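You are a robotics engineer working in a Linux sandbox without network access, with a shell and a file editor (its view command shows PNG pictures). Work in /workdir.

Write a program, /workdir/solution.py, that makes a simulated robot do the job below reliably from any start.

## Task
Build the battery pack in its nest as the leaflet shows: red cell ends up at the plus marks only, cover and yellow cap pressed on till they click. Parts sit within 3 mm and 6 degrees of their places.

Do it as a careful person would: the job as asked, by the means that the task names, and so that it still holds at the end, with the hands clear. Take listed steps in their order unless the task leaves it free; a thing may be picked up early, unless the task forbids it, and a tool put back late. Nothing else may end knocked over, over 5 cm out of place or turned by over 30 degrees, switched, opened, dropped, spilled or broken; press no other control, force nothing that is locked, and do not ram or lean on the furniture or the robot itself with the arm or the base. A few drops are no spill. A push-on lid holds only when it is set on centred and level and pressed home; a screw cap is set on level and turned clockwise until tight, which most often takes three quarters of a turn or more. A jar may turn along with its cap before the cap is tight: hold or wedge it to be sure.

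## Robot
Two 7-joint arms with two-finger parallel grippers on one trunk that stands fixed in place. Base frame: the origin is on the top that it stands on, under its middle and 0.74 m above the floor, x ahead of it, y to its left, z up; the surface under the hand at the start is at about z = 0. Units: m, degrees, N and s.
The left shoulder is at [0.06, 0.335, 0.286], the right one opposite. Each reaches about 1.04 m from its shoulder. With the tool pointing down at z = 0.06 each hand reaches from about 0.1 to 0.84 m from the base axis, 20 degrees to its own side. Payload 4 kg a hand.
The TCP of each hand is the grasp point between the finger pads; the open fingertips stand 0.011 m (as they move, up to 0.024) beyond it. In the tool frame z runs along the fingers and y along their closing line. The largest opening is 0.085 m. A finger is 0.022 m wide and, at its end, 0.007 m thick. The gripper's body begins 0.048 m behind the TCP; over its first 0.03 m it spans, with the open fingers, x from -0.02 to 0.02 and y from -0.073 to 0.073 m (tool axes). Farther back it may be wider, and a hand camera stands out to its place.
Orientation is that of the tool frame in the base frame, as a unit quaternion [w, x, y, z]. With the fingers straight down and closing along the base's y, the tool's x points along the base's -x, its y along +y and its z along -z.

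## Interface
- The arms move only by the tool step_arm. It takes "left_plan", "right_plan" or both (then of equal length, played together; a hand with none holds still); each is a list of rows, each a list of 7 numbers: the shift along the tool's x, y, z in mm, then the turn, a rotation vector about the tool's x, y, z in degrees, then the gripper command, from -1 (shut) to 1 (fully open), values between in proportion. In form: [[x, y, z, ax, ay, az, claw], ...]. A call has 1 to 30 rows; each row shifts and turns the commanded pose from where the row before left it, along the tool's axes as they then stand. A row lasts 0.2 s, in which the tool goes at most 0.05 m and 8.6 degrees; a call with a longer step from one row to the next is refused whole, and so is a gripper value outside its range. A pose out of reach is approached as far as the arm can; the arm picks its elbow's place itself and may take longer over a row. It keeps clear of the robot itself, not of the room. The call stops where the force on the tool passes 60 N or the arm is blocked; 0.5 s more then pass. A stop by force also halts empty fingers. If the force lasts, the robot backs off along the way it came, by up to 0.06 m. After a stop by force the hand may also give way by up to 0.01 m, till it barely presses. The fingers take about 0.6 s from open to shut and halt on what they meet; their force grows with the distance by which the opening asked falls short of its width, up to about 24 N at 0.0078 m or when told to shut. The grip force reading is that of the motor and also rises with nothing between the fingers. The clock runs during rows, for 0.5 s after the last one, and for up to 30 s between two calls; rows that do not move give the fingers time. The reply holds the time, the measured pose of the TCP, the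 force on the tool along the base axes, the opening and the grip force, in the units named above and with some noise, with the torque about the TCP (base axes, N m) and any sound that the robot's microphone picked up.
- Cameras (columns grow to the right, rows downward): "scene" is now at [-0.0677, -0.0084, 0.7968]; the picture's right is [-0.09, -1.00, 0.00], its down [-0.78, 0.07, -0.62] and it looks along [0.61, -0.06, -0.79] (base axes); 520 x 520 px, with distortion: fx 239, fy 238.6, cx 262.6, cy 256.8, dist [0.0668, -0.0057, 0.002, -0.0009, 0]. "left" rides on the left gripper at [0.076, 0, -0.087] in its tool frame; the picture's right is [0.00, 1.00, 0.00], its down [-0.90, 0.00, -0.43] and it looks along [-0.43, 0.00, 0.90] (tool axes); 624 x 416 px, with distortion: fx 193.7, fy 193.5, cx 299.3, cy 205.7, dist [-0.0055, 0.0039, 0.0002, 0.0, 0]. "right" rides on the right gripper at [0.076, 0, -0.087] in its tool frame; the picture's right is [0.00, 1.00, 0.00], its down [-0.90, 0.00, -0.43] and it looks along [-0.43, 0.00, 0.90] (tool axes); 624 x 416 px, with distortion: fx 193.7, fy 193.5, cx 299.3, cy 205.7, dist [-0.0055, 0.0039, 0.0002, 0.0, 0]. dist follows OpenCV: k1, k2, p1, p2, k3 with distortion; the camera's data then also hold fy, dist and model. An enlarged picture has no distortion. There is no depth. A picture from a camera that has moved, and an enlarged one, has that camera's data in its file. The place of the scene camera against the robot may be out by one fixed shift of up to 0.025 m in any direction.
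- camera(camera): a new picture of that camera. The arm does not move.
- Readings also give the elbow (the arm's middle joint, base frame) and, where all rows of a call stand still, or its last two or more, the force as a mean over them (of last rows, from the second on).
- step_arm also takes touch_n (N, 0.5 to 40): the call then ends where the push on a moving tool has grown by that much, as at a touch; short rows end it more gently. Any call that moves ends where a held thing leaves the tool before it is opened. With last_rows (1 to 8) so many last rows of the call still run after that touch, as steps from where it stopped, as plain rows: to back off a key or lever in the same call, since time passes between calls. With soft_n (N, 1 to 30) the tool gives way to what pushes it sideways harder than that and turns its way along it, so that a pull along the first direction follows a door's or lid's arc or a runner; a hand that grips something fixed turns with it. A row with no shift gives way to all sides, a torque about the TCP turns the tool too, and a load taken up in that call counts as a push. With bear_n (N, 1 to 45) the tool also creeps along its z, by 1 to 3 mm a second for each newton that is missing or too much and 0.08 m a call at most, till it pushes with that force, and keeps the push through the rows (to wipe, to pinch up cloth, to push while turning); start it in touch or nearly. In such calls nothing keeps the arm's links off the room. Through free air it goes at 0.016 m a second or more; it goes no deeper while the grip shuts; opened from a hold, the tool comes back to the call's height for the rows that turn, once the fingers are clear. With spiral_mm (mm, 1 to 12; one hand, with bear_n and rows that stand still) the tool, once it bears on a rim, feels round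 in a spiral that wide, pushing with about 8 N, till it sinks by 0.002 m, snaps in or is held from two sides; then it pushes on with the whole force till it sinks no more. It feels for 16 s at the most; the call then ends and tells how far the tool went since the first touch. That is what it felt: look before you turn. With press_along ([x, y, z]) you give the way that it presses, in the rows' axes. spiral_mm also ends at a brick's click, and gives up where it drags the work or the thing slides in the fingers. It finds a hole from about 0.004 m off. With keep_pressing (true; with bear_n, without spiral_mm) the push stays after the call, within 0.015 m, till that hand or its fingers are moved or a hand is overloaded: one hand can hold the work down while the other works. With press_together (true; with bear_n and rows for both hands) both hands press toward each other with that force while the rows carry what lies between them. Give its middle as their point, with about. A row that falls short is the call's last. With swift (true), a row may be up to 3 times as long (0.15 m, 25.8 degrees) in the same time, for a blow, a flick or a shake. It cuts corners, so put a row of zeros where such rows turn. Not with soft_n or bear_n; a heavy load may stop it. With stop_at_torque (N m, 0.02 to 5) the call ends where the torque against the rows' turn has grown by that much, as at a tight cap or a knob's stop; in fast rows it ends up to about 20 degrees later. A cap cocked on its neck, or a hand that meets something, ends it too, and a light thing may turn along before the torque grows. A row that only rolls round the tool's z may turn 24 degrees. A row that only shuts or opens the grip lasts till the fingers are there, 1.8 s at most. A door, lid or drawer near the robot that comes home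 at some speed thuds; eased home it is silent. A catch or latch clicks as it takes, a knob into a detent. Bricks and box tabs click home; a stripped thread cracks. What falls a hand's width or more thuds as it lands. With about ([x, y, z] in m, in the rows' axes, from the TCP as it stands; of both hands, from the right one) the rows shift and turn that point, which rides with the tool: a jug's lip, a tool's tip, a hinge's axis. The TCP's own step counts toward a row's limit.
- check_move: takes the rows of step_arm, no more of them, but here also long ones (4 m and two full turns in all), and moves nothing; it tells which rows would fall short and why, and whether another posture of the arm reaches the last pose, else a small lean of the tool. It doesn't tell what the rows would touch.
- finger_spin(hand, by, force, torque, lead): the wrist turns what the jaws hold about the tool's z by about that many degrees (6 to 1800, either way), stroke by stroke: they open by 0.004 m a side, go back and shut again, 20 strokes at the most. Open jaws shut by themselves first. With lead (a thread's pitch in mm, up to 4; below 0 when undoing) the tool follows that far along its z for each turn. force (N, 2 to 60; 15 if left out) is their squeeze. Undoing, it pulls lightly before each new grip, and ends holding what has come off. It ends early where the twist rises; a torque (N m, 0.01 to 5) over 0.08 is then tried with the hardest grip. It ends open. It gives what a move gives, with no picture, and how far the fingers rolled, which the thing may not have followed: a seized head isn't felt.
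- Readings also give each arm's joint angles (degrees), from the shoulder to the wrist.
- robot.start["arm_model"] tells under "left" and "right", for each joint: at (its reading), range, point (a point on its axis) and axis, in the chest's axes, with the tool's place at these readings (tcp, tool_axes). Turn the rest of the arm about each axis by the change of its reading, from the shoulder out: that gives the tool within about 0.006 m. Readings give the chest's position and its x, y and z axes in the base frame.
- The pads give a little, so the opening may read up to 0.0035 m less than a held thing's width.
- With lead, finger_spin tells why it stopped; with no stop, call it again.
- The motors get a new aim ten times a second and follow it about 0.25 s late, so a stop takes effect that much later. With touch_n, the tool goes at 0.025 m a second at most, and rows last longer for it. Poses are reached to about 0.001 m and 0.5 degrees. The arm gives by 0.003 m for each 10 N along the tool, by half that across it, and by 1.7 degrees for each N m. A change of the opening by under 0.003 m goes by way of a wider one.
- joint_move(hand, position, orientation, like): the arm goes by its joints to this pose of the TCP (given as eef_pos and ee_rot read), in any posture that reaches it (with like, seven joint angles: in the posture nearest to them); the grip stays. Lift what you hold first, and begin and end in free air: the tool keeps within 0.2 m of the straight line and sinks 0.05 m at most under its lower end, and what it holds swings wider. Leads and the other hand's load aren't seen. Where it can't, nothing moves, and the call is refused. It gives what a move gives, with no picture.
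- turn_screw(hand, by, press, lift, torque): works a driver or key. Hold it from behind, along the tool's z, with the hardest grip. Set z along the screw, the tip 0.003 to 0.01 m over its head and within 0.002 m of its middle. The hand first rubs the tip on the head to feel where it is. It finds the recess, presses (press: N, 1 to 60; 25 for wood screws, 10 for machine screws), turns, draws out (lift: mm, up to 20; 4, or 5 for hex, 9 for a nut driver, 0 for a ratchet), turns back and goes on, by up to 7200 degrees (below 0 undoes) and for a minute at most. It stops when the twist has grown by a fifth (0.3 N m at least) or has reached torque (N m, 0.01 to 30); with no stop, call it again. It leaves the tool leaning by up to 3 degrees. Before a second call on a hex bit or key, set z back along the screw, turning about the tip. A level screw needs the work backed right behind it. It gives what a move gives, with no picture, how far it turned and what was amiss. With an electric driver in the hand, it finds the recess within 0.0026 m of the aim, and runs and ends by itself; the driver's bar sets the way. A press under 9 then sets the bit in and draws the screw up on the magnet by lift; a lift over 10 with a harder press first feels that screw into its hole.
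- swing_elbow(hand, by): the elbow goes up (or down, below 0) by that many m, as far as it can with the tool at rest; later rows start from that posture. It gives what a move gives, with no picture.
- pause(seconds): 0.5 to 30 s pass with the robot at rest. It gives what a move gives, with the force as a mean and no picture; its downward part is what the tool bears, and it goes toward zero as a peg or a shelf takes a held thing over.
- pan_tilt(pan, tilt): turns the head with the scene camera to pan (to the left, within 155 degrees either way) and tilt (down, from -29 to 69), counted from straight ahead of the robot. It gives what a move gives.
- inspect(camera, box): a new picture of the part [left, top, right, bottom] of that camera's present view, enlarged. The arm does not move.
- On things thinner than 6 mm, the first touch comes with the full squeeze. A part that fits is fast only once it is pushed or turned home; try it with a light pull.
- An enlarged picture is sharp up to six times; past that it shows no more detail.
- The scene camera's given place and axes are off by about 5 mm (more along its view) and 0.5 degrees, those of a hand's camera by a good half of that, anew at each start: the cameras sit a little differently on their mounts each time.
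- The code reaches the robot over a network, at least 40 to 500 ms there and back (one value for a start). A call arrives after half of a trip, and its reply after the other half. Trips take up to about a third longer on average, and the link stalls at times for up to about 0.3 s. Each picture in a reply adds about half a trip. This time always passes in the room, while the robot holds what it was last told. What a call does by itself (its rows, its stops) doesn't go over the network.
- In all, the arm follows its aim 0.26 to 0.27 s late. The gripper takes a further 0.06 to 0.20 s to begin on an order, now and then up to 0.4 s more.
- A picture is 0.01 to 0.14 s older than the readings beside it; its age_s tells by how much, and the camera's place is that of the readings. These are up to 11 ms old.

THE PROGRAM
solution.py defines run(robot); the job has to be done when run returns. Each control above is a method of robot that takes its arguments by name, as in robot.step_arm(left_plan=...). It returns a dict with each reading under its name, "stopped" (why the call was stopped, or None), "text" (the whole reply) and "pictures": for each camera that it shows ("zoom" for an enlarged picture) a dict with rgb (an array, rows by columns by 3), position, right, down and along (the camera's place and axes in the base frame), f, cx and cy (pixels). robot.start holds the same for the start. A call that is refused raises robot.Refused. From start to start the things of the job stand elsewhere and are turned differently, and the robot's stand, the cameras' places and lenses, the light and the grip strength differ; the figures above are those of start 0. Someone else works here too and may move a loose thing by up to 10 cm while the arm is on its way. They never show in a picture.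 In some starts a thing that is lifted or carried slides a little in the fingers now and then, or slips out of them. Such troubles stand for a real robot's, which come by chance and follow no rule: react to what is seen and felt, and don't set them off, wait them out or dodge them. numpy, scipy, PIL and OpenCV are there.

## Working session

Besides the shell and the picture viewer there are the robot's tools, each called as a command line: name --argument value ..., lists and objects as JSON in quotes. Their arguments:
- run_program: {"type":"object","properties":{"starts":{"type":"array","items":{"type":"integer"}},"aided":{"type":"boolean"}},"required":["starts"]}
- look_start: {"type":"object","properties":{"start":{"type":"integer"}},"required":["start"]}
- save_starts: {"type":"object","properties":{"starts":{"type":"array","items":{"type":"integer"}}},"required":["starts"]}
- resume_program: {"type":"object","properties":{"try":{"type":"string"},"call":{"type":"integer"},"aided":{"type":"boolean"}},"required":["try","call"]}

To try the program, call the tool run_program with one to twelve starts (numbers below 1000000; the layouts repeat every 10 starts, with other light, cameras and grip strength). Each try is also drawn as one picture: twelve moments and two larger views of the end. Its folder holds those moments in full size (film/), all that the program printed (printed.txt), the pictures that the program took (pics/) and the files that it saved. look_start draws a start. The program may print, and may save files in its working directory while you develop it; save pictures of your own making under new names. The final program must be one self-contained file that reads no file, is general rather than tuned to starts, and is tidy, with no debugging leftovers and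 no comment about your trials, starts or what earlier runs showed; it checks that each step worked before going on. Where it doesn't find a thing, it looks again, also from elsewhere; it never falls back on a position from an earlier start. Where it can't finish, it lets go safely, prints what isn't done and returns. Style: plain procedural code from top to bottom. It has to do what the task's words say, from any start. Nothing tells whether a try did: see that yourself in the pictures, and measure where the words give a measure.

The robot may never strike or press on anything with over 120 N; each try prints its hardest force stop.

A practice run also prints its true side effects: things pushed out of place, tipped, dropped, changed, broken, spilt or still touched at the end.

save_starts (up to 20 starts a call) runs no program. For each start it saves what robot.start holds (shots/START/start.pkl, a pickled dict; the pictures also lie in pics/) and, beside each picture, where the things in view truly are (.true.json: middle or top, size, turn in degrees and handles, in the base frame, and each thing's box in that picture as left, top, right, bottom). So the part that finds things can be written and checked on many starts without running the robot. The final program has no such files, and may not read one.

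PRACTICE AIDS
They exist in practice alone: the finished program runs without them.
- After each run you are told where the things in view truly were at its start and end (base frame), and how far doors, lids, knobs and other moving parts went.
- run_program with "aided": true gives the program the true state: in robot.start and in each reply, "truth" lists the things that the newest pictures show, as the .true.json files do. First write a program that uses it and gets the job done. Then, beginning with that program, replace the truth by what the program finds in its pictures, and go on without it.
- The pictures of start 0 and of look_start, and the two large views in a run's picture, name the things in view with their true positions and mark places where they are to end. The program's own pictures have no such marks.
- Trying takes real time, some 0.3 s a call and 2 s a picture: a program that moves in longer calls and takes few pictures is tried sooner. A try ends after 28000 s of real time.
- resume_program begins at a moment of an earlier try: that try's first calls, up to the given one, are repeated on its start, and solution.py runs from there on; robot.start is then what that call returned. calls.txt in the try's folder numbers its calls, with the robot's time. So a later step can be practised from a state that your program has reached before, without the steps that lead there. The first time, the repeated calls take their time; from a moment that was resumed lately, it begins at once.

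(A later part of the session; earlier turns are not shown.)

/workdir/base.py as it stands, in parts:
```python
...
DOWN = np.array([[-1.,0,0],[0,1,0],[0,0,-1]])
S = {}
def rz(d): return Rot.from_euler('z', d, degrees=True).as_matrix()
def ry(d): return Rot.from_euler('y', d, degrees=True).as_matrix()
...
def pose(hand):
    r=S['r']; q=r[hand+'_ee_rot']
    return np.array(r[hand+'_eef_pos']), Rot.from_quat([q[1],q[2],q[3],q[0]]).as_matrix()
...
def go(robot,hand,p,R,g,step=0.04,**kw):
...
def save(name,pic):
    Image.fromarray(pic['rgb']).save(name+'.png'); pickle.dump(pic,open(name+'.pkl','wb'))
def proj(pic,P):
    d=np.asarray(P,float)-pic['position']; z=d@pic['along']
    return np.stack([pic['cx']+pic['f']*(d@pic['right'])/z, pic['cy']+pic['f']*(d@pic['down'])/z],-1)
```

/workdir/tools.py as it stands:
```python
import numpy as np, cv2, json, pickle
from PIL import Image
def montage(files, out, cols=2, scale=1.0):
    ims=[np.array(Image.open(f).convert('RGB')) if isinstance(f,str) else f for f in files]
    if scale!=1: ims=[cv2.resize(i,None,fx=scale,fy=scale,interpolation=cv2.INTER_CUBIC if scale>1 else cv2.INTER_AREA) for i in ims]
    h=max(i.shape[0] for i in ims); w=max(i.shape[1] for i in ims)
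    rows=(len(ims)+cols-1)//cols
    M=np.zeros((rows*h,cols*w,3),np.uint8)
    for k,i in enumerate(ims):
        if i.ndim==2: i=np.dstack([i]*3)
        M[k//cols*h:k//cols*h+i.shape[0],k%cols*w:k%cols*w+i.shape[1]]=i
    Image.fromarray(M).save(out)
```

View /workdir/tmp/m.png

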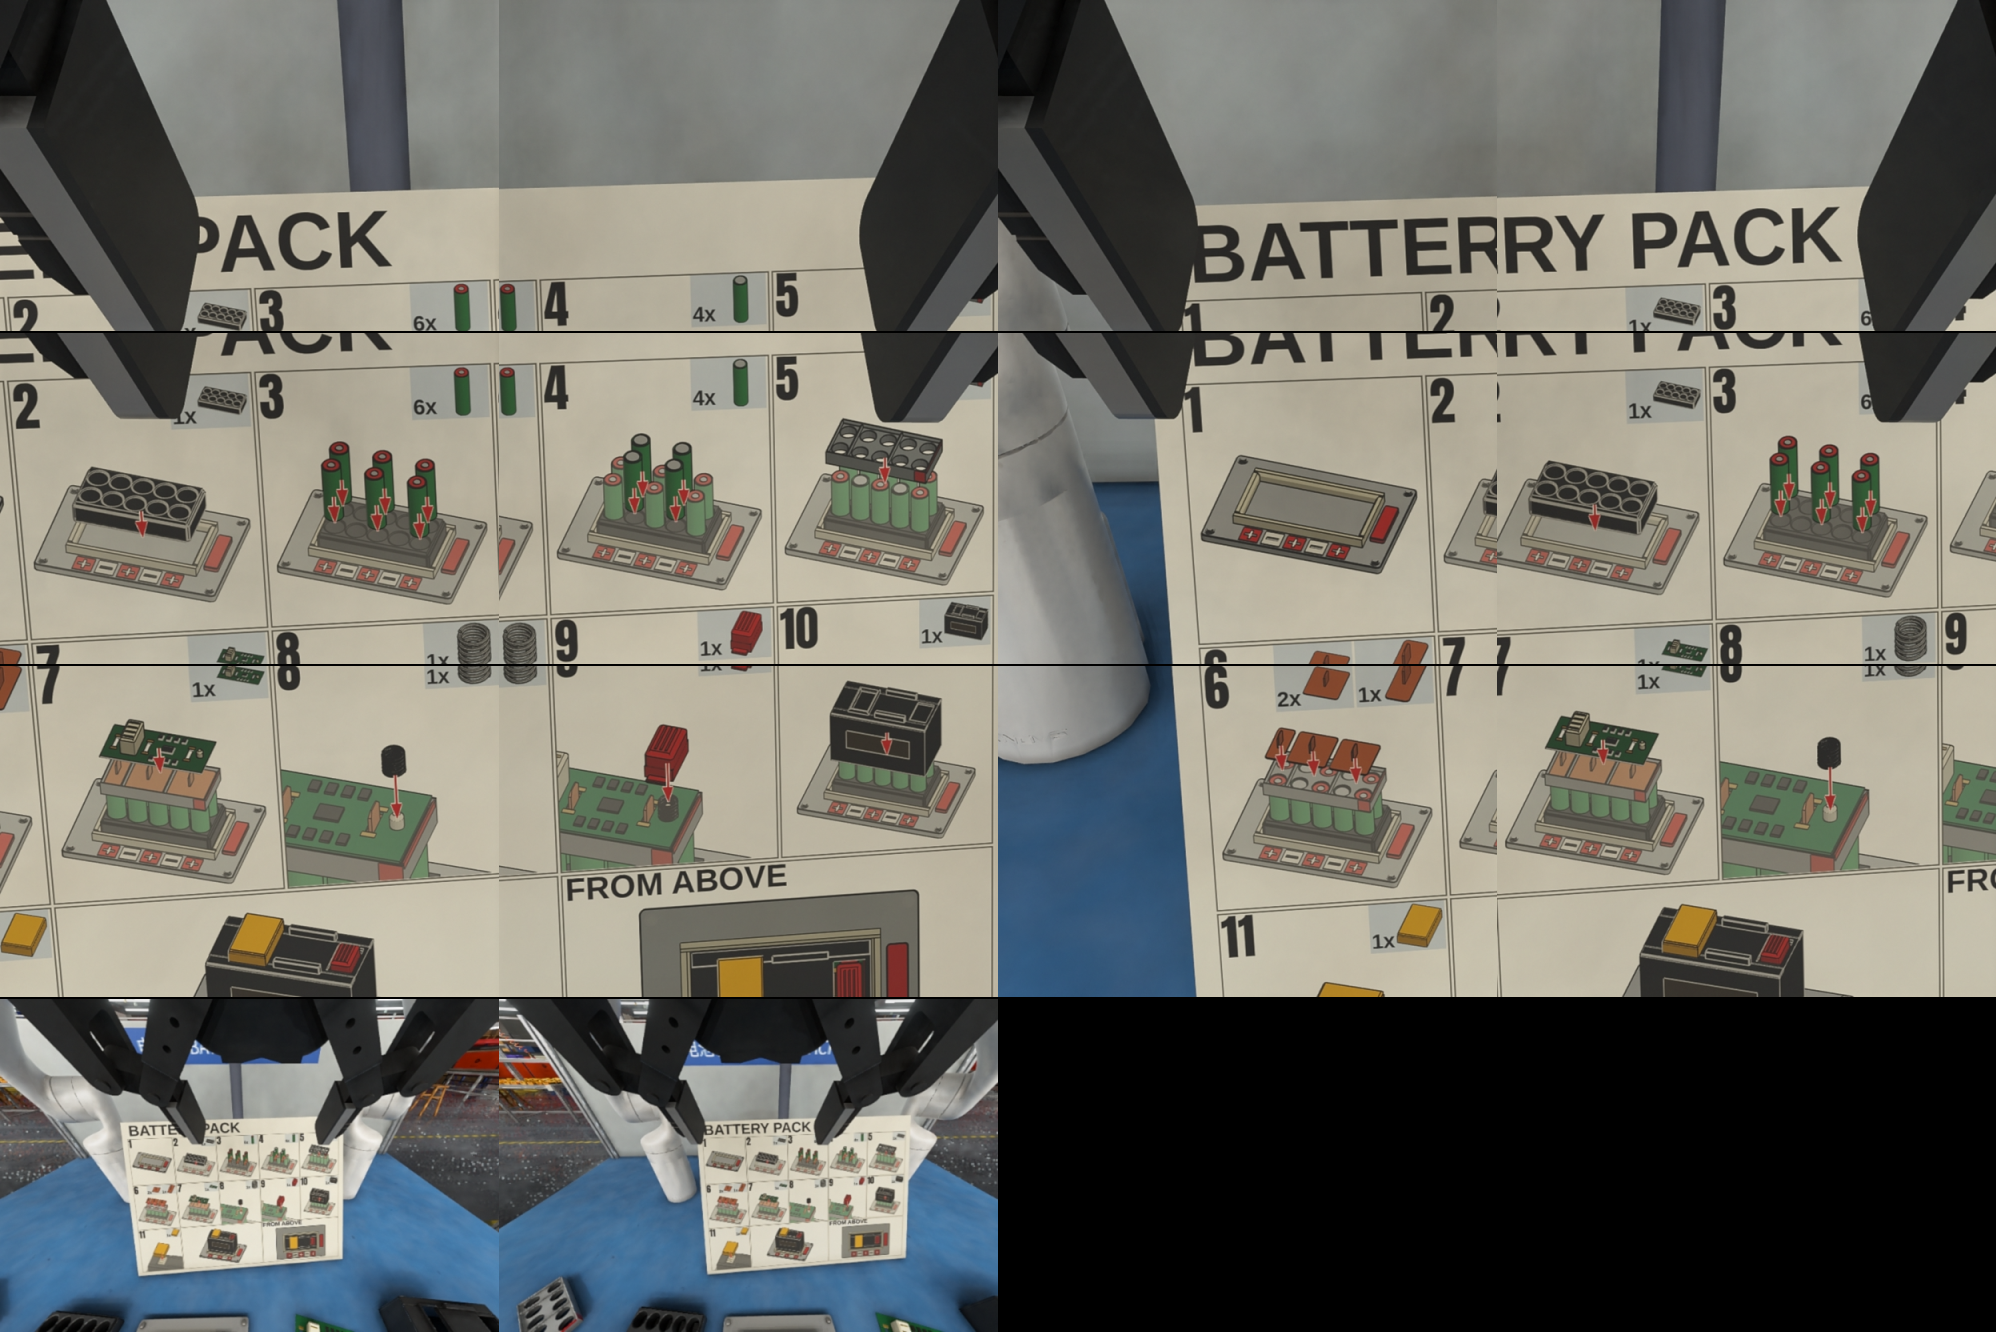

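```bash
cd /workdir; cat >> base.py <<'E'
def campose(hand):
    p,R=pose(hand)
    return dict(position=p+R@[0.076,0,-0.087],right=R@[0,1,0],down=R@[-0.9026,0,-0.4305],along=R@[-0.4305,0,0.9026],f=193.7,cx=299.3,cy=205.7)
def zoom(robot,hand,P,half,name=None):
    c=campose(hand); u,v=proj(c,P); d=(np.array(P)-c['position'])@c['along']
    h=max(half*c['f']/d,34.7); w=1.5*h
    u=np.clip(u,w,624-w); v=np.clip(v,h,416-h)
    r=robot.inspect(camera=hand,box=[int(round(u-w)),int(round(v-h)),int(round(u+w)),int(round(v+h))])
    pic=r['pictures']['zoom']; pic['tcp']=pose(hand)
    if name: save(name,pic)
    return pic
E
cat base.py > solution.py; cat >> solution.py <<'E'
def run(robot):
    S['r']=robot.start
    T={'left':[('board',(0.4,0.163,0.01),0.045),('cover',(0.385,0.305,0.04),0.065),('plates',(0.526,0.11,0.01),0.04),('spring',(0.535,0.275,0.01),0.035),('nest',(0.425,-0.065,0.01),0.07)],
       'right':[('shell',(0.387,-0.227,0.02),0.05),('frame',(0.355,-0.433,0.01),0.055),('cap',(0.55,-0.43,0.01),0.03),('cells',(0.485,-0.3,0.06),0.08)]}
    for hand in T:
      for yaw in ((0,90) if hand=='left' else (0,-90)):
        for name,P,half in T[hand]:
            R=rz(yaw)@DOWN
            h=0.12 if name!='cover' else 0.14
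            for k,off in enumerate((0.076,-0.02)):
                p=np.array([P[0],P[1],h])-R@[off,0,0]
                if name in('board',) and yaw==0: p[2]=0.14
                go(robot,hand,p,R,1)
                zoom(robot,hand,P,half,'%s_%d_%d'%(name,yaw,k))
      go(robot,hand,[0.45,0.3 if hand=='left' else -0.3,0.25],DOWN,1)
E
```

```text
(no output)
```

run_program --starts '[0]'

```text
start 0: the program ran to its end; ended at 90 s after 74 calls; force stops 0; side effects: none; picture: runs/006_start0/film.png
truly, at the start (base frame, m): pack shell middle [0.387, -0.227, 0.012], turned 84.0 degrees; pack cell middle [0.462, -0.216, 0.039], turned 90.0 degrees; pack cell middle [0.462, -0.3, 0.039], turned 90.0 degrees; pack cell middle [0.462, -0.258, 0.039], turned 90.0 degrees; pack cell middle [0.462, -0.342, 0.039], turned 90.0 degrees; pack cell middle [0.462, -0.384, 0.039], turned 90.0 degrees; pack cell middle [0.508, -0.258, 0.039], turned 90.0 degrees; pack cell middle [0.508, -0.216, 0.039], turned 90.0 degrees; pack cell middle [0.508, -0.3, 0.039], turned 90.0 degrees; pack cell middle [0.508, -0.342, 0.039], turned 90.0 degrees; pack cell middle [0.508, -0.384, 0.039], turned 90.0 degrees; cell frame middle [0.355, -0.433, 0.008], turned 55.0 degrees; narrow bus plate middle [0.524, 0.086, 0.012], turned 86.0 degrees; wide bus plate middle [0.528, 0.138, 0.012], turned 86.0 degrees; wide bus plate middle [0.532, 0.198, 0.012], turned 86.0 degrees; protection board middle [0.4, 0.163, 0.011], turned 76.0 degrees
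truly, at the end (base frame, m): pack shell middle [0.387, -0.227, 0.012], turned 84.0 degrees; pack cell middle [0.462, -0.216, 0.039], turned 90.0 degrees; pack cell middle [0.462, -0.3, 0.039], turned 90.0 degrees; pack cell middle [0.462, -0.258, 0.039], turned 90.0 degrees; pack cell middle [0.462, -0.342, 0.039], turned 90.0 degrees; pack cell middle [0.462, -0.384, 0.039], turned 90.0 degrees; pack cell middle [0.508, -0.258, 0.039], turned 90.0 degrees; pack cell middle [0.508, -0.216, 0.039], turned 90.0 degrees; pack cell middle [0.508, -0.3, 0.039], turned 90.0 degrees; pack cell middle [0.508, -0.342, 0.039], turned 90.0 degrees; pack cell middle [0.508, -0.384, 0.039], turned 90.0 degrees; cell frame middle [0.355, -0.433, 0.008], turned 55.0 degrees; narrow bus plate middle [0.524, 0.086, 0.012], turned 86.0 degrees; wide bus plate middle [0.528, 0.138, 0.012], turned 86.0 degrees; wide bus plate middle [0.532, 0.198, 0.012], turned 86.0 degrees; protection board middle [0.4, 0.163, 0.011], turned 76.0 degrees
 109.5, -34.5, 51.6, -160.5] 52.5
right -> [ 0.367 -0.227  0.12 ] err [-0.4  0.7  1.8] [0.34 0.23 0.  ] F [-0.6, -0.1, -0.2] w 0.0851 [60.6, 26.3, 56.7, 125.8, -32.6, 44.1, -162.0] 54.6
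right -> [ 0.431 -0.433  0.12 ] err [0.2 0.3 0.4] [-0.23 -0.23  0.11] F [-0.3, 0.1, 0.5] w 0.0851 [21.2, 32.3, 52.3, 115.3, -34.1, 48.7, -129.5] 57.9
right -> [ 0.335 -0.433  0.12 ] err [-0.1 -1.1  1. ] [ 0.    0.34 -0.34] F [-0.7, -0.7, 0.6] w 0.0851 [23.2, 22.8, 57.0, 130.7, -29.7, 40.6, -125.2] 60.6
right -> [ 0.626 -0.43   0.12 ] err [-0.9  2.  -1.9] [ 0.11 -0.11  0.11] F [-0.2, 0.0, 0.4] w 0.0851 [13.5, 51.7, 47.6, 75.2, -38.5, 69.3, -143.5] 63.7
right -> [ 0.53 -0.43  0.12] err [1.  0.3 1.3] [-0.11 -0.23  0.23] F [-0.3, 1.1, 0.3] w 0.0851 [18.2, 41.9, 49.6, 96.5, -36.4, 58.8, -136.1] 65.8
right -> [ 0.561 -0.3    0.12 ] err [ 1.  -0.7 -0.3] [ 0.    0.11 -0.46] F [0.4, 0.2, -0.5] w 0.0851 [32.1, 44.6, 49.7, 91.7, -37.4, 61.8, -152.6] 67.8
right -> [ 0.465 -0.3    0.12 ] err [-0.7 -0.1  0.8] [0.34 0.   0.11] F [-0.2, 0.4, 0.3] w 0.0851 [39.5, 34.6, 52.3, 111.4, -35.3, 51.5, -148.9] 69.8
right -> [ 0.387 -0.303  0.12 ] err [11.8 -1.  -0.4] [-0.41  0.08 13.9 ] F [-0.5, -1.2, 0.0] w 0.0851 [48.4, 89.1, 124.8, 123.4, -68.2, 117.4, -175.4] 73.6
right -> [ 0.387 -0.207  0.12 ] err [ 11.  -96.1  -0.6] [-0.24  0.08 13.97] F [-0.5, -0.3, 0.1] w 0.0851 [48.6, 88.9, 124.7, 123.5, -68.1, 117.5, -175.3] 75.1
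right -> [ 0.355 -0.509  0.12 ] err [-1.6  0.2  0.7] [ 0.24 -0.08 -0.32] F [0.4, -0.1, 0.5] w 0.0851 [18.6, 74.3, 110.2, 122.7, -65.7, 98.0, -161.6] 77.7
right -> [ 0.355 -0.413  0.12 ] err [ 0.7 -0.2 -0.9] [-0.16 -0.16  0.16] F [-0.2, 0.7, -0.2] w 0.0851 [35.0, 77.0, 116.1, 129.4, -63.3, 100.7, -169.8] 79.6
right -> [ 0.55  -0.506  0.12 ] err [-120.4   54.4   -1.1] [0.   0.   0.16] F [-0.5, 0.2, 0.6] w 0.0851 [24.4, 88.8, 121.1, 114.8, -74.7, 117.4, -175.4] 81.8
right -> [ 0.55 -0.41  0.12] err [-118.6  -40.2   -0.7] [ 0.   -0.16  0.16] F [0.3, 0.5, 0.5] w 0.0851 [24.5, 88.7, 121.1, 114.6, -74.9, 117.4, -175.7] 83.4
right -> [ 0.485 -0.376  0.12 ] err [-53.5 -73.5  -0.8] [ 0.   -0.16  0.65] F [1.2, 0.3, 0.5] w 0.0851 [24.7, 88.7, 121.0, 114.7, -74.8, 117.3, -175.3] 84.9
right -> [ 0.485 -0.28   0.12 ] err [ -53.  -165.3   -0.5] [ 0.   -0.16  0.65] F [-0.2, -0.2, 1.0] w 0.0851 [25.3, 88.7, 121.1, 114.8, -74.7, 117.4, -175.7] 86.4
right -> [ 0.45 -0.3   0.25] err [-0.9  0.1  0.5] [ 0.11 -0.34  0.23] F [-0.1, 0.9, 0.2] w 0.0851 [56.1, 55.9, 109.9, 102.6, -52.4, 98.7, -124.1] 90.1
```

look_start --start 0

```text
clock: 0.0
left_eef_pos: [0.4399, 0.1339, 0.2989]
left_ee_rot: [0.0, 0.0, 1.0, 0.0]
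left_wrist_force: [-0.2, -0.4, -0.3]
left_ft_torque: [-0.01, -0.02, -0.01]
left_gripper_width: 0.0855
left_finger_force: 0.0
left_joint angles: [-0.9, 21.8, -40.6, 86.6, 14.4, 76.9, 139.1]
left_elbow: [0.2112, 0.3383, 0.6761]
right_eef_pos: [0.543, -0.3851, 0.2462]
right_ee_rot: [0.001, -0.001, 1.0, 0.0]
right_wrist_force: [0.0, 0.7, -0.2]
right_ft_torque: [0.0, 0.01, 0.0]
right_gripper_width: 0.0851
right_finger_force: 0.0
right_joint angles: [25.5, 33.6, 54.2, 84.2, -27.6, 76.1, -149.3]
right_elbow: [0.2767, -0.235, 0.6358]
chest position: [-0.0001, -0.0, 0.2857]
chest axes: [[1.0, 0.0004, 0.0], [-0.0004, 1.0, 0.0], [0.0, 0.0, 1.0]]
head pan, tilt: [-5.2, 52.0]
pictures: runs/007_start0/pics/000_scene.png, runs/007_start0/pics/000_right.png, runs/007_start0/pics/000_left.png
```

```bash
cd /workdir; python3 -c "
from tools import *
d='runs/006_start0/'
montage([d+'%s_%d_%d.png'%(n,y,k) for n in ('board','cover','plates','spring') for y in (0,90) for k in (0,1)],'tmp/m.png',4,0.8)
montage([d+'%s_%d_%d.png'%(n,y,k) for n,ys in (('nest',(0,90)),('shell',(0,-90)),('frame',(0,-90)),('cap',(0,)),('cells',(0,))) for y in ys for k in (0,1)],'tmp/m2.png',4,0.8)"
```

```text
(no output)
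```

View /workdir/tmp/m.png

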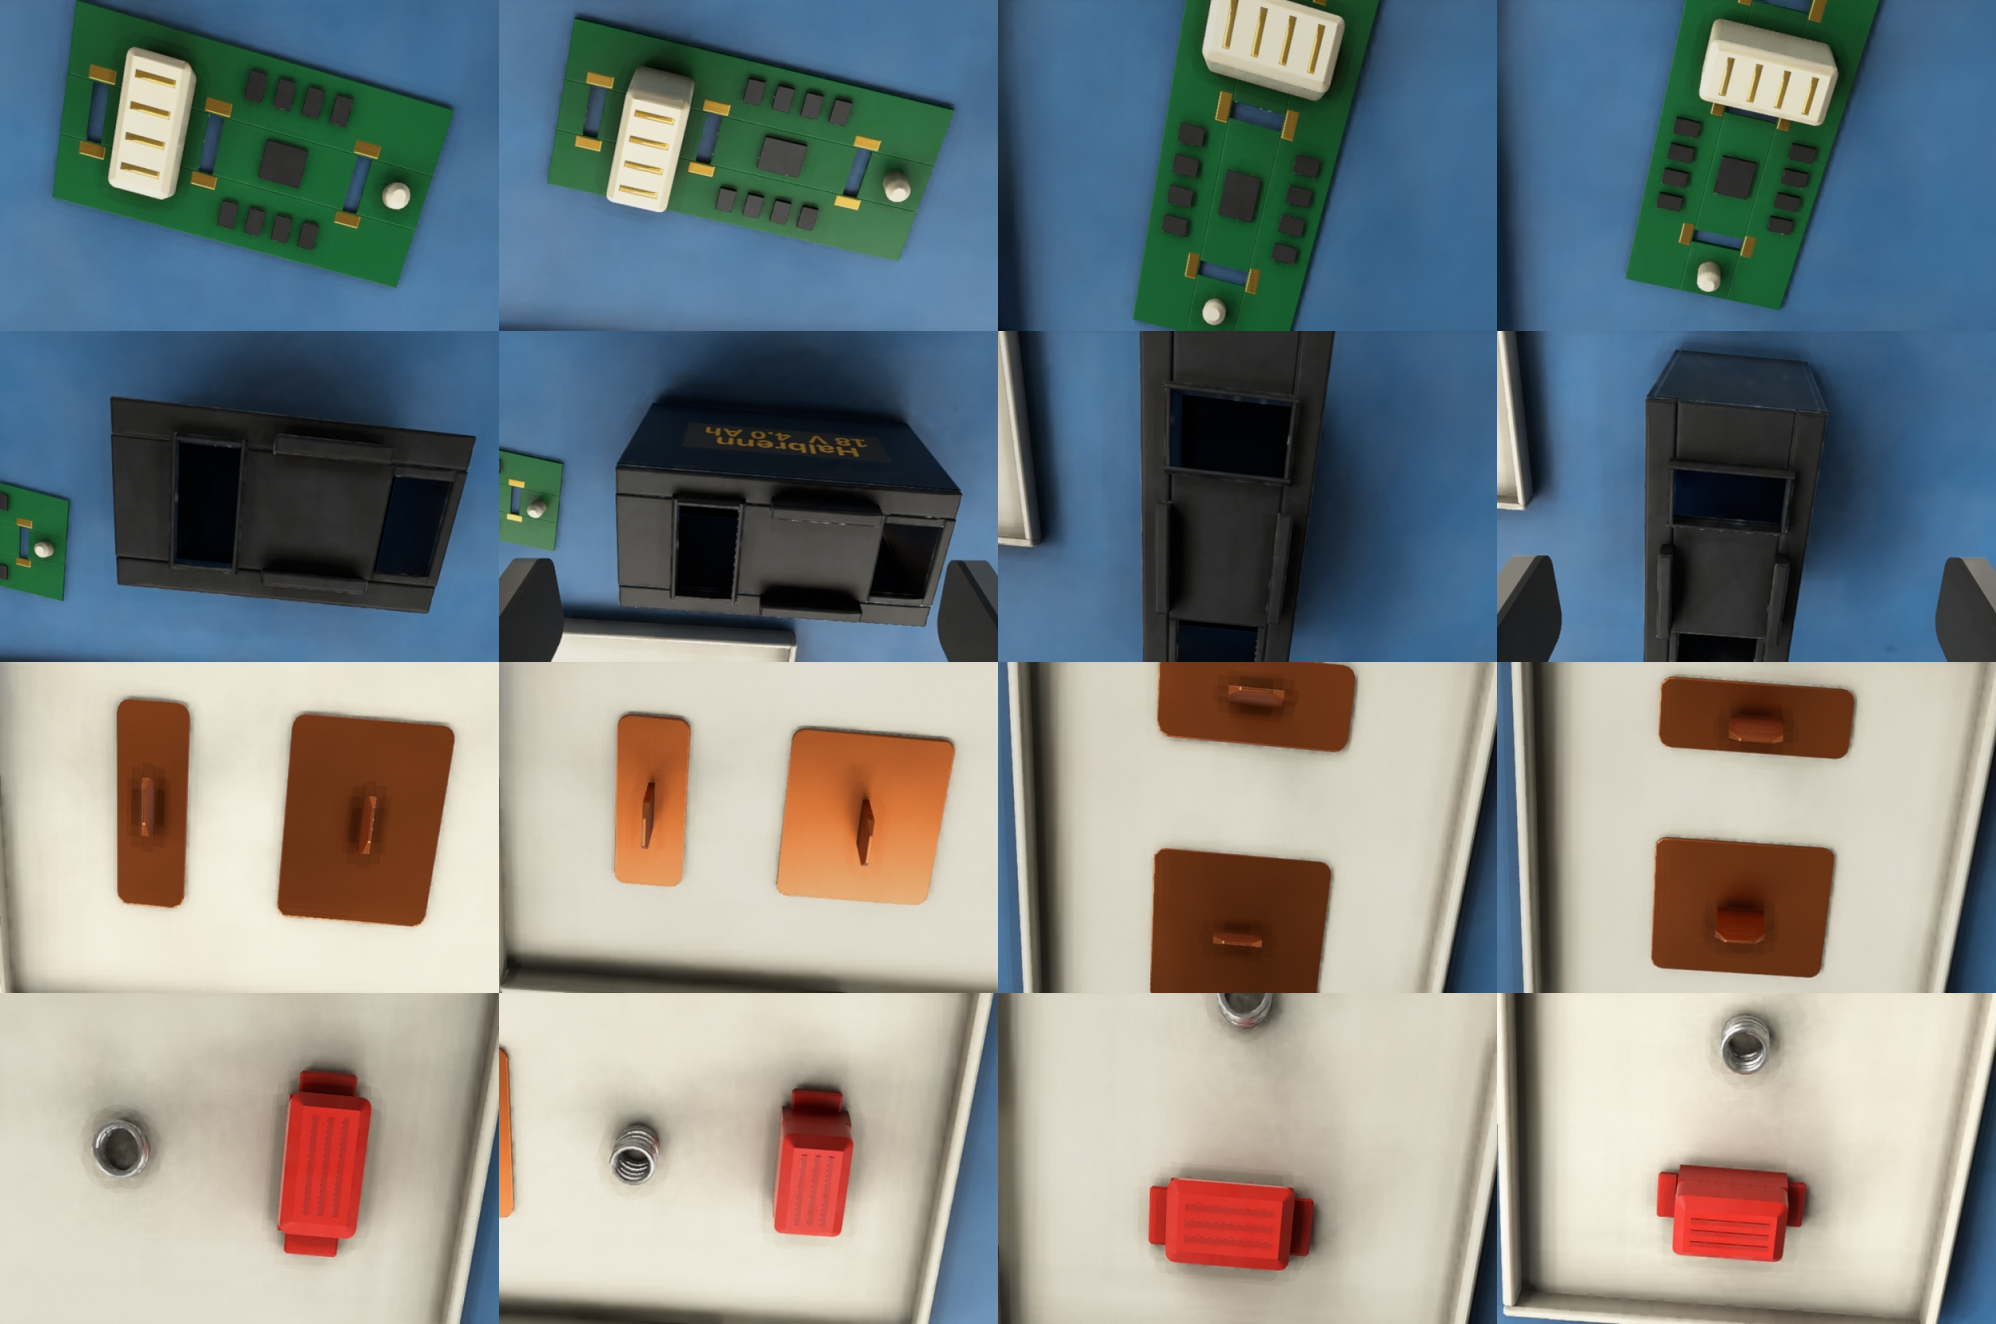

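View /workdir/tmp/m2.png

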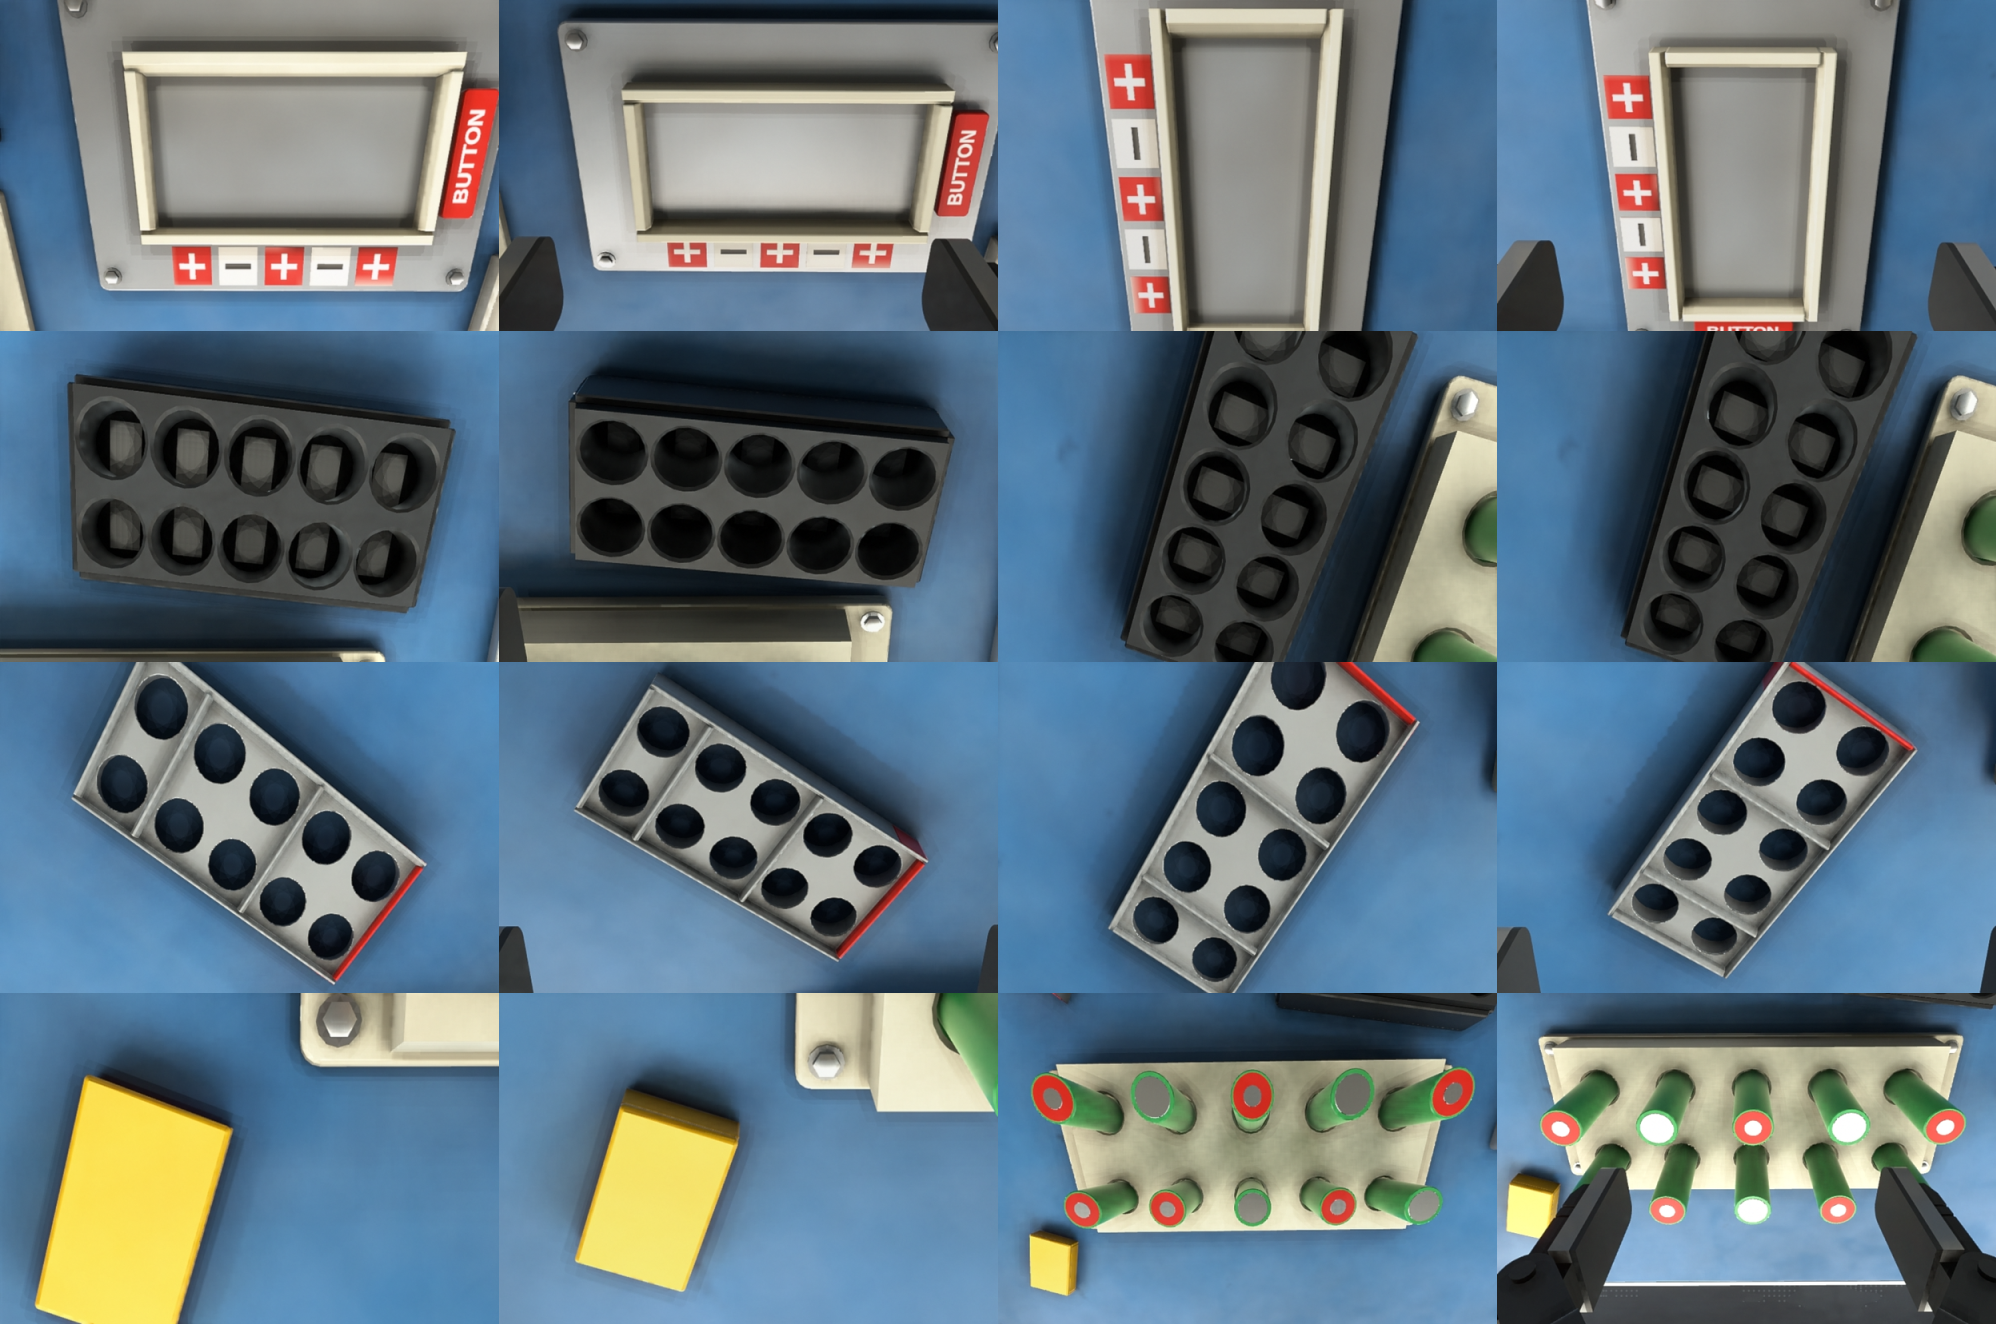

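```bash
cd /workdir; python3 - <<'E'
import pickle,numpy as np,glob
from scipy.spatial.transform import Rotation as Rot
np.set_printoptions(precision=2,suppress=True,linewidth=200)
for n in ('board','cover','plates','spring','nest','shell','frame','cap','cells'):
  for f in sorted(glob.glob('runs/006_start0/%s*.pkl'%n)):
    p=pickle.load(open(f,'rb')); t,R=p['tcp']
    C=np.stack([p['right'],p['down'],p['along']],1)
    print(f[16:].ljust(18),R.T@(p['position']-t)*1000, np.degrees(Rot.from_matrix(R.T@C).as_euler('xyz')),p['f'],p['cx'],p['cy'],p['rgb'].shape,p['age_s'])
for s in range(10):
    d=pickle.load(open(f'shots/{s}/start.pkl','rb'))
    for h in ('left','right'):
        p=d['pictures'][h]; q=d[h+'_ee_rot']; R=Rot.from_quat([*q[1:],q[0]]).as_matrix()
        C=np.stack([p['right'],p['down'],p['along']],1)
        print(s,h,R.T@(p['position']-d[h+'_eef_pos'])*1000,np.degrees(Rot.from_matrix(R.T@C).as_euler('xyz')),p['f'],p['cx'],p['cy'],p['dist'],d[h+'_joint angles'])
E
```

```text
board_0_0.pkl      [ 77.55   0.15 -86.69] [-25.67  -0.06  90.1 ] 897.2 310.9 630.6 (414, 624, 3) 0.093
board_0_1.pkl      [ 77.36   0.26 -86.21] [-25.49  -0.03  90.1 ] 1095.6 313.5 241.9 (414, 624, 3) 0.092
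board_90_0.pkl     [ 76.69   0.99 -86.37] [-25.5    0.04  90.17] 814.1 315.3 606.1 (414, 624, 3) 0.109
board_90_1.pkl     [ 75.49   0.71 -86.43] [-25.27   0.09  89.95] 1000.2 310.9 195.0 (414, 624, 3) 0.091
cover_0_0.pkl      [ 77.65  -0.14 -87.01] [-25.45  -0.04  90.07] 535.8 310.0 468.3 (414, 624, 3) 0.087
cover_0_1.pkl      [ 76.93   0.18 -86.65] [-25.22  -0.2   90.  ] 666.3 317.9 188.6 (414, 624, 3) 0.103
cover_90_0.pkl     [ 76.81   0.59 -86.06] [-25.6    0.09  89.91] 536.1 315.6 462.9 (414, 624, 3) 0.103
cover_90_1.pkl     [ 76.25   0.62 -86.32] [-25.45   0.03  90.09] 666.3 317.9 185.2 (414, 624, 3) 0.078
plates_0_0.pkl     [ 77.79   0.31 -86.08] [-25.61  -0.18  89.99] 907.3 310.9 637.7 (414, 624, 3) 0.088
plates_0_1.pkl     [ 76.58  -0.21 -86.46] [-25.22  -0.08  90.07] 1127.3 313.8 196.3 (414, 624, 3) 0.103
plates_90_0.pkl    [ 75.91   1.46 -86.33] [-25.33  -0.09  90.09] 896.4 301.6 639.5 (414, 624, 3) 0.1
plates_90_1.pkl    [ 75.47   0.61 -86.68] [-25.35  -0.04  90.05] 1127.3 319.5 202.1 (414, 624, 3) 0.089
spring_0_0.pkl     [ 77.17  -0.12 -86.23] [-25.58   0.09  89.98] 1049.7 308.1 699.9 (414, 624, 3) 0.079
spring_0_1.pkl     [ 76.41   0.2  -86.31] [-25.27  -0.17  90.  ] 1143.1 319.6 204.9 (414, 624, 3) 0.101
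spring_90_0.pkl    [ 76.67   0.74 -86.38] [-25.64   0.02  89.93] 1049.7 308.1 705.2 (414, 624, 3) 0.094
spring_90_1.pkl    [ 75.45   0.93 -86.61] [-25.3   -0.01  90.04] 1159.3 313.6 196.0 (414, 624, 3) 0.11
nest_0_0.pkl       [ 76.65  -0.18 -86.39] [-25.6   -0.29  90.04] 525.4 310.0 453.7 (414, 624, 3) 0.096
nest_0_1.pkl       [ 77.48  -0.27 -86.87] [-25.32  -0.07  90.07] 639.3 308.0 204.3 (414, 624, 3) 0.095
nest_90_0.pkl      [ 75.76   1.09 -86.61] [-25.29   0.06  89.94] 518.7 312.7 458.7 (414, 624, 3) 0.088
nest_90_1.pkl      [ 75.93   1.21 -87.12] [-25.22  -0.01  89.96] 649.9 314.7 207.6 (414, 624, 3) 0.084
shell_-90_0.pkl    [ 76.17   0.98 -87.03] [-25.41   0.02  90.  ] 688.4 280.9 548.0 (414, 624, 3) 0.102
shell_-90_1.pkl    [ 76.51   1.12 -87.41] [-25.56  -0.03  90.04] 687.9 279.3 540.6 (414, 624, 3) 0.081
shell_0_0.pkl      [ 75.03   0.13 -86.95] [-25.43   0.01  89.96] 694.3 307.6 538.3 (414, 624, 3) 0.098
shell_0_1.pkl      [ 75.05   0.82 -86.8 ] [-25.44  -0.16  90.04] 878.7 315.6 180.6 (414, 624, 3) 0.103
frame_-90_0.pkl    [ 76.98   1.09 -86.57] [-25.57   0.01  89.98] 671.0 307.8 523.9 (414, 624, 3) 0.09
frame_-90_1.pkl    [ 76.25   0.76 -86.81] [-25.43   0.02  89.98] 816.2 315.3 201.3 (414, 624, 3) 0.102
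frame_0_0.pkl      [ 75.15   0.3  -86.7 ] [-25.41   0.01  90.03] 665.5 309.5 526.3 (414, 624, 3) 0.088
frame_0_1.pkl      [ 75.33   0.45 -86.65] [-25.48  -0.11  90.03] 824.5 306.6 199.1 (414, 624, 3) 0.086
cap_-90_0.pkl      [ 77.1    0.92 -87.  ] [-25.58   0.16  90.02] 1140.4 -376.3 406.1 (414, 624, 3) 0.087
cap_-90_1.pkl      [ 76.7    0.96 -86.8 ] [-25.56   0.01  89.99] 1141.7 -359.5 400.2 (414, 624, 3) 0.08
cap_0_0.pkl        [ 74.43   0.32 -87.25] [-25.56  -0.05  90.  ] 1140.4 325.4 748.4 (414, 624, 3) 0.094
cap_0_1.pkl        [ 74.55   0.53 -87.  ] [-25.27  -0.14  90.08] 1160.8 313.6 208.0 (414, 624, 3) 0.08
cells_-90_0.pkl    [ 76.89   1.02 -86.9 ] [-25.55   0.03  90.  ] 259.7 192.3 276.2 (414, 624, 3) 0.092
cells_-90_1.pkl    [ 76.7    0.61 -86.6 ] [-25.57   0.01  89.98] 265.7 182.3 282.7 (414, 624, 3) 0.105
cells_0_0.pkl      [ 75.87  -0.31 -86.65] [-25.49   0.11  90.  ] 341.7 311.5 363.8 (414, 624, 3) 0.082
cells_0_1.pkl      [ 74.6    0.17 -87.2 ] [-25.36  -0.21  90.11] 451.8 312.7 146.6 (414, 624, 3) 0.104
0 left [ 77.3   0.1 -86.3] [-25.46  -0.08  89.99] 193.7 299.3 205.7 [-0.01  0.    0.    0.    0.  ] [-0.9, 21.8, -40.6, 86.6, 14.4, 76.9, 139.1]
0 right [ 75.23   0.45 -86.85] [-25.44  -0.07  90.09] 193.7 299.3 205.7 [-0.01  0.    0.    0.    0.  ] [25.5, 33.6, 54.2, 84.2, -27.6, 76.1, -149.3]
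1 left [ 76.3  -0.7 -86.3] [-25.46   0.01  90.04] 193.7 299.3 205.7 [-0.01  0.    0.    0.    0.  ] [9.9, 35.1, -31.4, 67.4, 17.6, 82.1, 141.1]
1 right [ 77.    0.6 -86.6] [-25.49   0.02  90.07] 193.7 299.3 205.7 [-0.01  0.    0.    0.    0.  ] [-51.1, 45.3, -92.5, 102.5, 45.7, 82.9, 130.5]
2 left [ 75.6  -0.7 -86.5] [-25.48   0.01  90.  ] 193.7 299.3 205.7 [-0.01  0.    0.    0.    0.  ] [27.6, 12.6, -14.4, 86.9, 3.1, 81.0, 137.8]
2 right [ 77.8  -0.1 -86.8] [-25.54   0.04  90.03] 193.7 299.3 205.7 [-0.01  0.    0.    0.    0.  ] [-36.9, 34.7, -80.8, 82.6, 34.2, 90.8, 138.6]
3 left [ 75.9   -0.57 -86.3 ] [-25.56   0.05  90.07] 193.7 299.3 205.7 [-0.01  0.    0.    0.    0.  ] [0.7, 23.2, -42.3, 81.4, 15.5, 81.3, 137.0]
3 right [ 77.5  -0.2 -86.7] [-25.58   0.03  90.06] 193.7 299.3 205.7 [-0.01  0.    0.    0.    0.  ] [-50.0, 42.1, -91.8, 98.0, 42.3, 85.3, 133.3]
4 left [ 75.6   0.6 -86.5] [-25.49   0.    89.9 ] 193.7 299.3 205.7 [-0.01  0.    0.    0.    0.  ] [11.8, 24.1, -26.7, 88.6, 11.3, 69.9, 139.5]
4 right [ 76.9  -1.  -86.8] [-25.47   0.01  89.9 ] 193.7 299.3 205.7 [-0.01  0.    0.    0.    0.  ] [47.2, 29.8, 83.8, 103.5, -30.7, 75.3, -135.7]
5 left [ 76.8   0.4 -86.3] [-25.52  -0.08  89.95] 193.7 299.3 205.7 [-0.01  0.    0.    0.    0.  ] [2.9, 12.4, -23.7, 88.5, 5.0, 80.2, 153.0]
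5 right [ 75.2   0.  -87. ] [-25.51  -0.06  89.95] 193.7 299.3 205.7 [-0.01  0.    0.    0.    0.  ] [0.9, 22.9, -37.7, 91.0, 14.6, 71.2, 138.8]
6 left [ 76.32   1.25 -86.65] [-25.4   -0.01  90.04] 193.7 299.3 205.7 [-0.01  0.    0.    0.    0.  ] [125.2, -27.5, 81.1, 97.7, 27.2, 87.2, 133.4]
6 right [ 75.63  -1.03 -86.75] [-25.38  -0.02  90.  ] 193.7 299.3 205.7 [-0.01  0.    0.    0.    0.  ] [-14.9, 16.3, -47.8, 90.3, 12.2, 78.8, 145.9]
7 left [ 76.    0.6 -86.9] [-25.49   0.04  89.98] 193.7 299.3 205.7 [-0.01  0.    0.    0.    0.  ] [-4.4, 14.4, -32.7, 94.3, 8.1, 73.6, 150.2]
7 right [ 76.2  -0.8 -86.4] [-25.5    0.02  89.99] 193.7 299.3 205.7 [-0.01  0.    0.    0.    0.  ] [-2.2, 19.5, -39.8, 84.8, 12.5, 80.3, 141.9]
8 left [ 77.2  -0.1 -86.4] [-25.46  -0.11  89.91] 193.7 299.3 205.7 [-0.01  0.    0.    0.    0.  ] [11.0, 25.8, -29.2, 89.3, 13.2, 68.3, 137.3]
8 right [ 75.23   0.7  -86.95] [-25.4   -0.09  89.97] 193.7 299.3 205.7 [-0.01  0.    0.    0.    0.  ] [119.4, -44.3, 78.8, 104.0, 43.3, 87.6, 132.9]
9 left [ 75.7   0.7 -86.6] [-25.48   0.05  89.94] 193.7 299.3 205.7 [-0.01  0.    0.    0.    0.  ] [40.9, 20.2, -4.7, 88.6, 1.7, 71.3, 134.2]
9 right [ 76.2   -1.13 -86.9 ] [-25.48   0.08  89.98] 193.7 299.3 205.7 [-0.01  0.    0.    0.    0.  ] [26.7, 23.7, 53.6, 94.5, -20.0, 72.1, -149.2]
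```

```bash
cd /workdir; cat >> base.py <<'E'
def quat(R):
    q=Rot.from_matrix(R).as_quat(); return [float(q[3]),float(q[0]),float(q[1]),float(q[2])]
def show(hand,tag=''):
    p,R=pose(hand); r=S['r']
    print(tag,np.round(p*1000,1),np.round(np.degrees(Rot.from_matrix(R@DOWN).as_euler('xyz')),2),r[hand+'_wrist_force'],r[hand+'_gripper_width'],r[hand+'_finger_force'],r['clock'])
E
cat base.py > solution.py; cat >> solution.py <<'E'
def run(robot):
    S['r']=robot.start
    P=np.array([0.44,-0.06,0.006])
    for hand,sg in (('left',1),('right',-1)):
        S['r']=robot.joint_move(hand=hand,position=[0.45,0.2*sg,0.25],orientation=quat(rz(180)@DOWN),like=[20,25,0,85,0,70,-20]); print(S['r']['text'])
    hand='left'
    go(robot,hand,[0.40,-0.06,0.12],rz(180)@DOWN,1)
    for i in range(3):
        S['r']=robot.pause(seconds=0.5); show(hand,'pause')
    for i in range(3):
        S['r']=robot.step_arm(left_plan=[[0,0,0,0,0,0,1]]); show(hand,'zero')
    for d in (0.3,0.3,0.3,0.3,0.3,-0.3,-0.3,-0.3,-0.3,-0.3,1,-1):
        S['r']=robot.step_arm(left_plan=[[d,0,0,0,0,0,1]]); show(hand,'x%g'%d)
    for d in (0.3,0.3,0.3,0.3,0.3,-0.3,-0.3,-0.3,-0.3,-0.3,1,-1):
        S['r']=robot.step_arm(left_plan=[[0,d,0,0,0,0,1]]); show(hand,'y%g'%d)
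    for d in (30,-30,30,-30):
        S['r']=robot.step_arm(left_plan=[[0,0,d,0,0,0,1]]); show(hand,'z%g'%d)
        S['r']=robot.pause(seconds=0.5); show(hand,'pause')
    k=0
    for hand,sg in (('left',1),('right',-1)):
      for yaw,h,off,tilt in ((180,.12,.076,0),(180,.12,0,0),(180,.06,.04,0),(180,.2,.04,0),(135,.12,.04,0),(90,.12,.04,0),(90,.07,.02,0),(135,.12,.02,15),(180,.1,.08,-15),(225,.12,.04,0),(270,.12,.04,0),(270,.07,.02,0),(225,.17,0,0)):
        R=rz(yaw*sg)@DOWN@ry(tilt)
        go(robot,hand,np.array([P[0],P[1],h])-rz(yaw*sg)@DOWN@[off,0,0],R,1)
        a=pose(hand)
        pic=zoom(robot,hand,P,0.075)
        S['r']=robot.pause(seconds=0.5)
        pic['tcp2']=pose(hand); pic['joints']=S['r'][hand+'_joint angles']
        save('%s%02d'%(hand,k),pic); k+=1
      for g in (1,0,-1):
        go(robot,hand,[0.45,0.2*sg,0.25],rz(180)@DOWN,g)
        r=robot.inspect(camera=hand,box=[180,170,420,330]); pic=r['pictures']['zoom']; S['r']=robot.pause(seconds=0.5); pic['tcp']=pose(hand); pic['w']=S['r'][hand+'_gripper_width']; save('f%s%d'%(hand,g),pic)
      go(robot,hand,[0.45,0.3*sg,0.25],rz(180)@DOWN,1)
E
```

```text
(no output)
```

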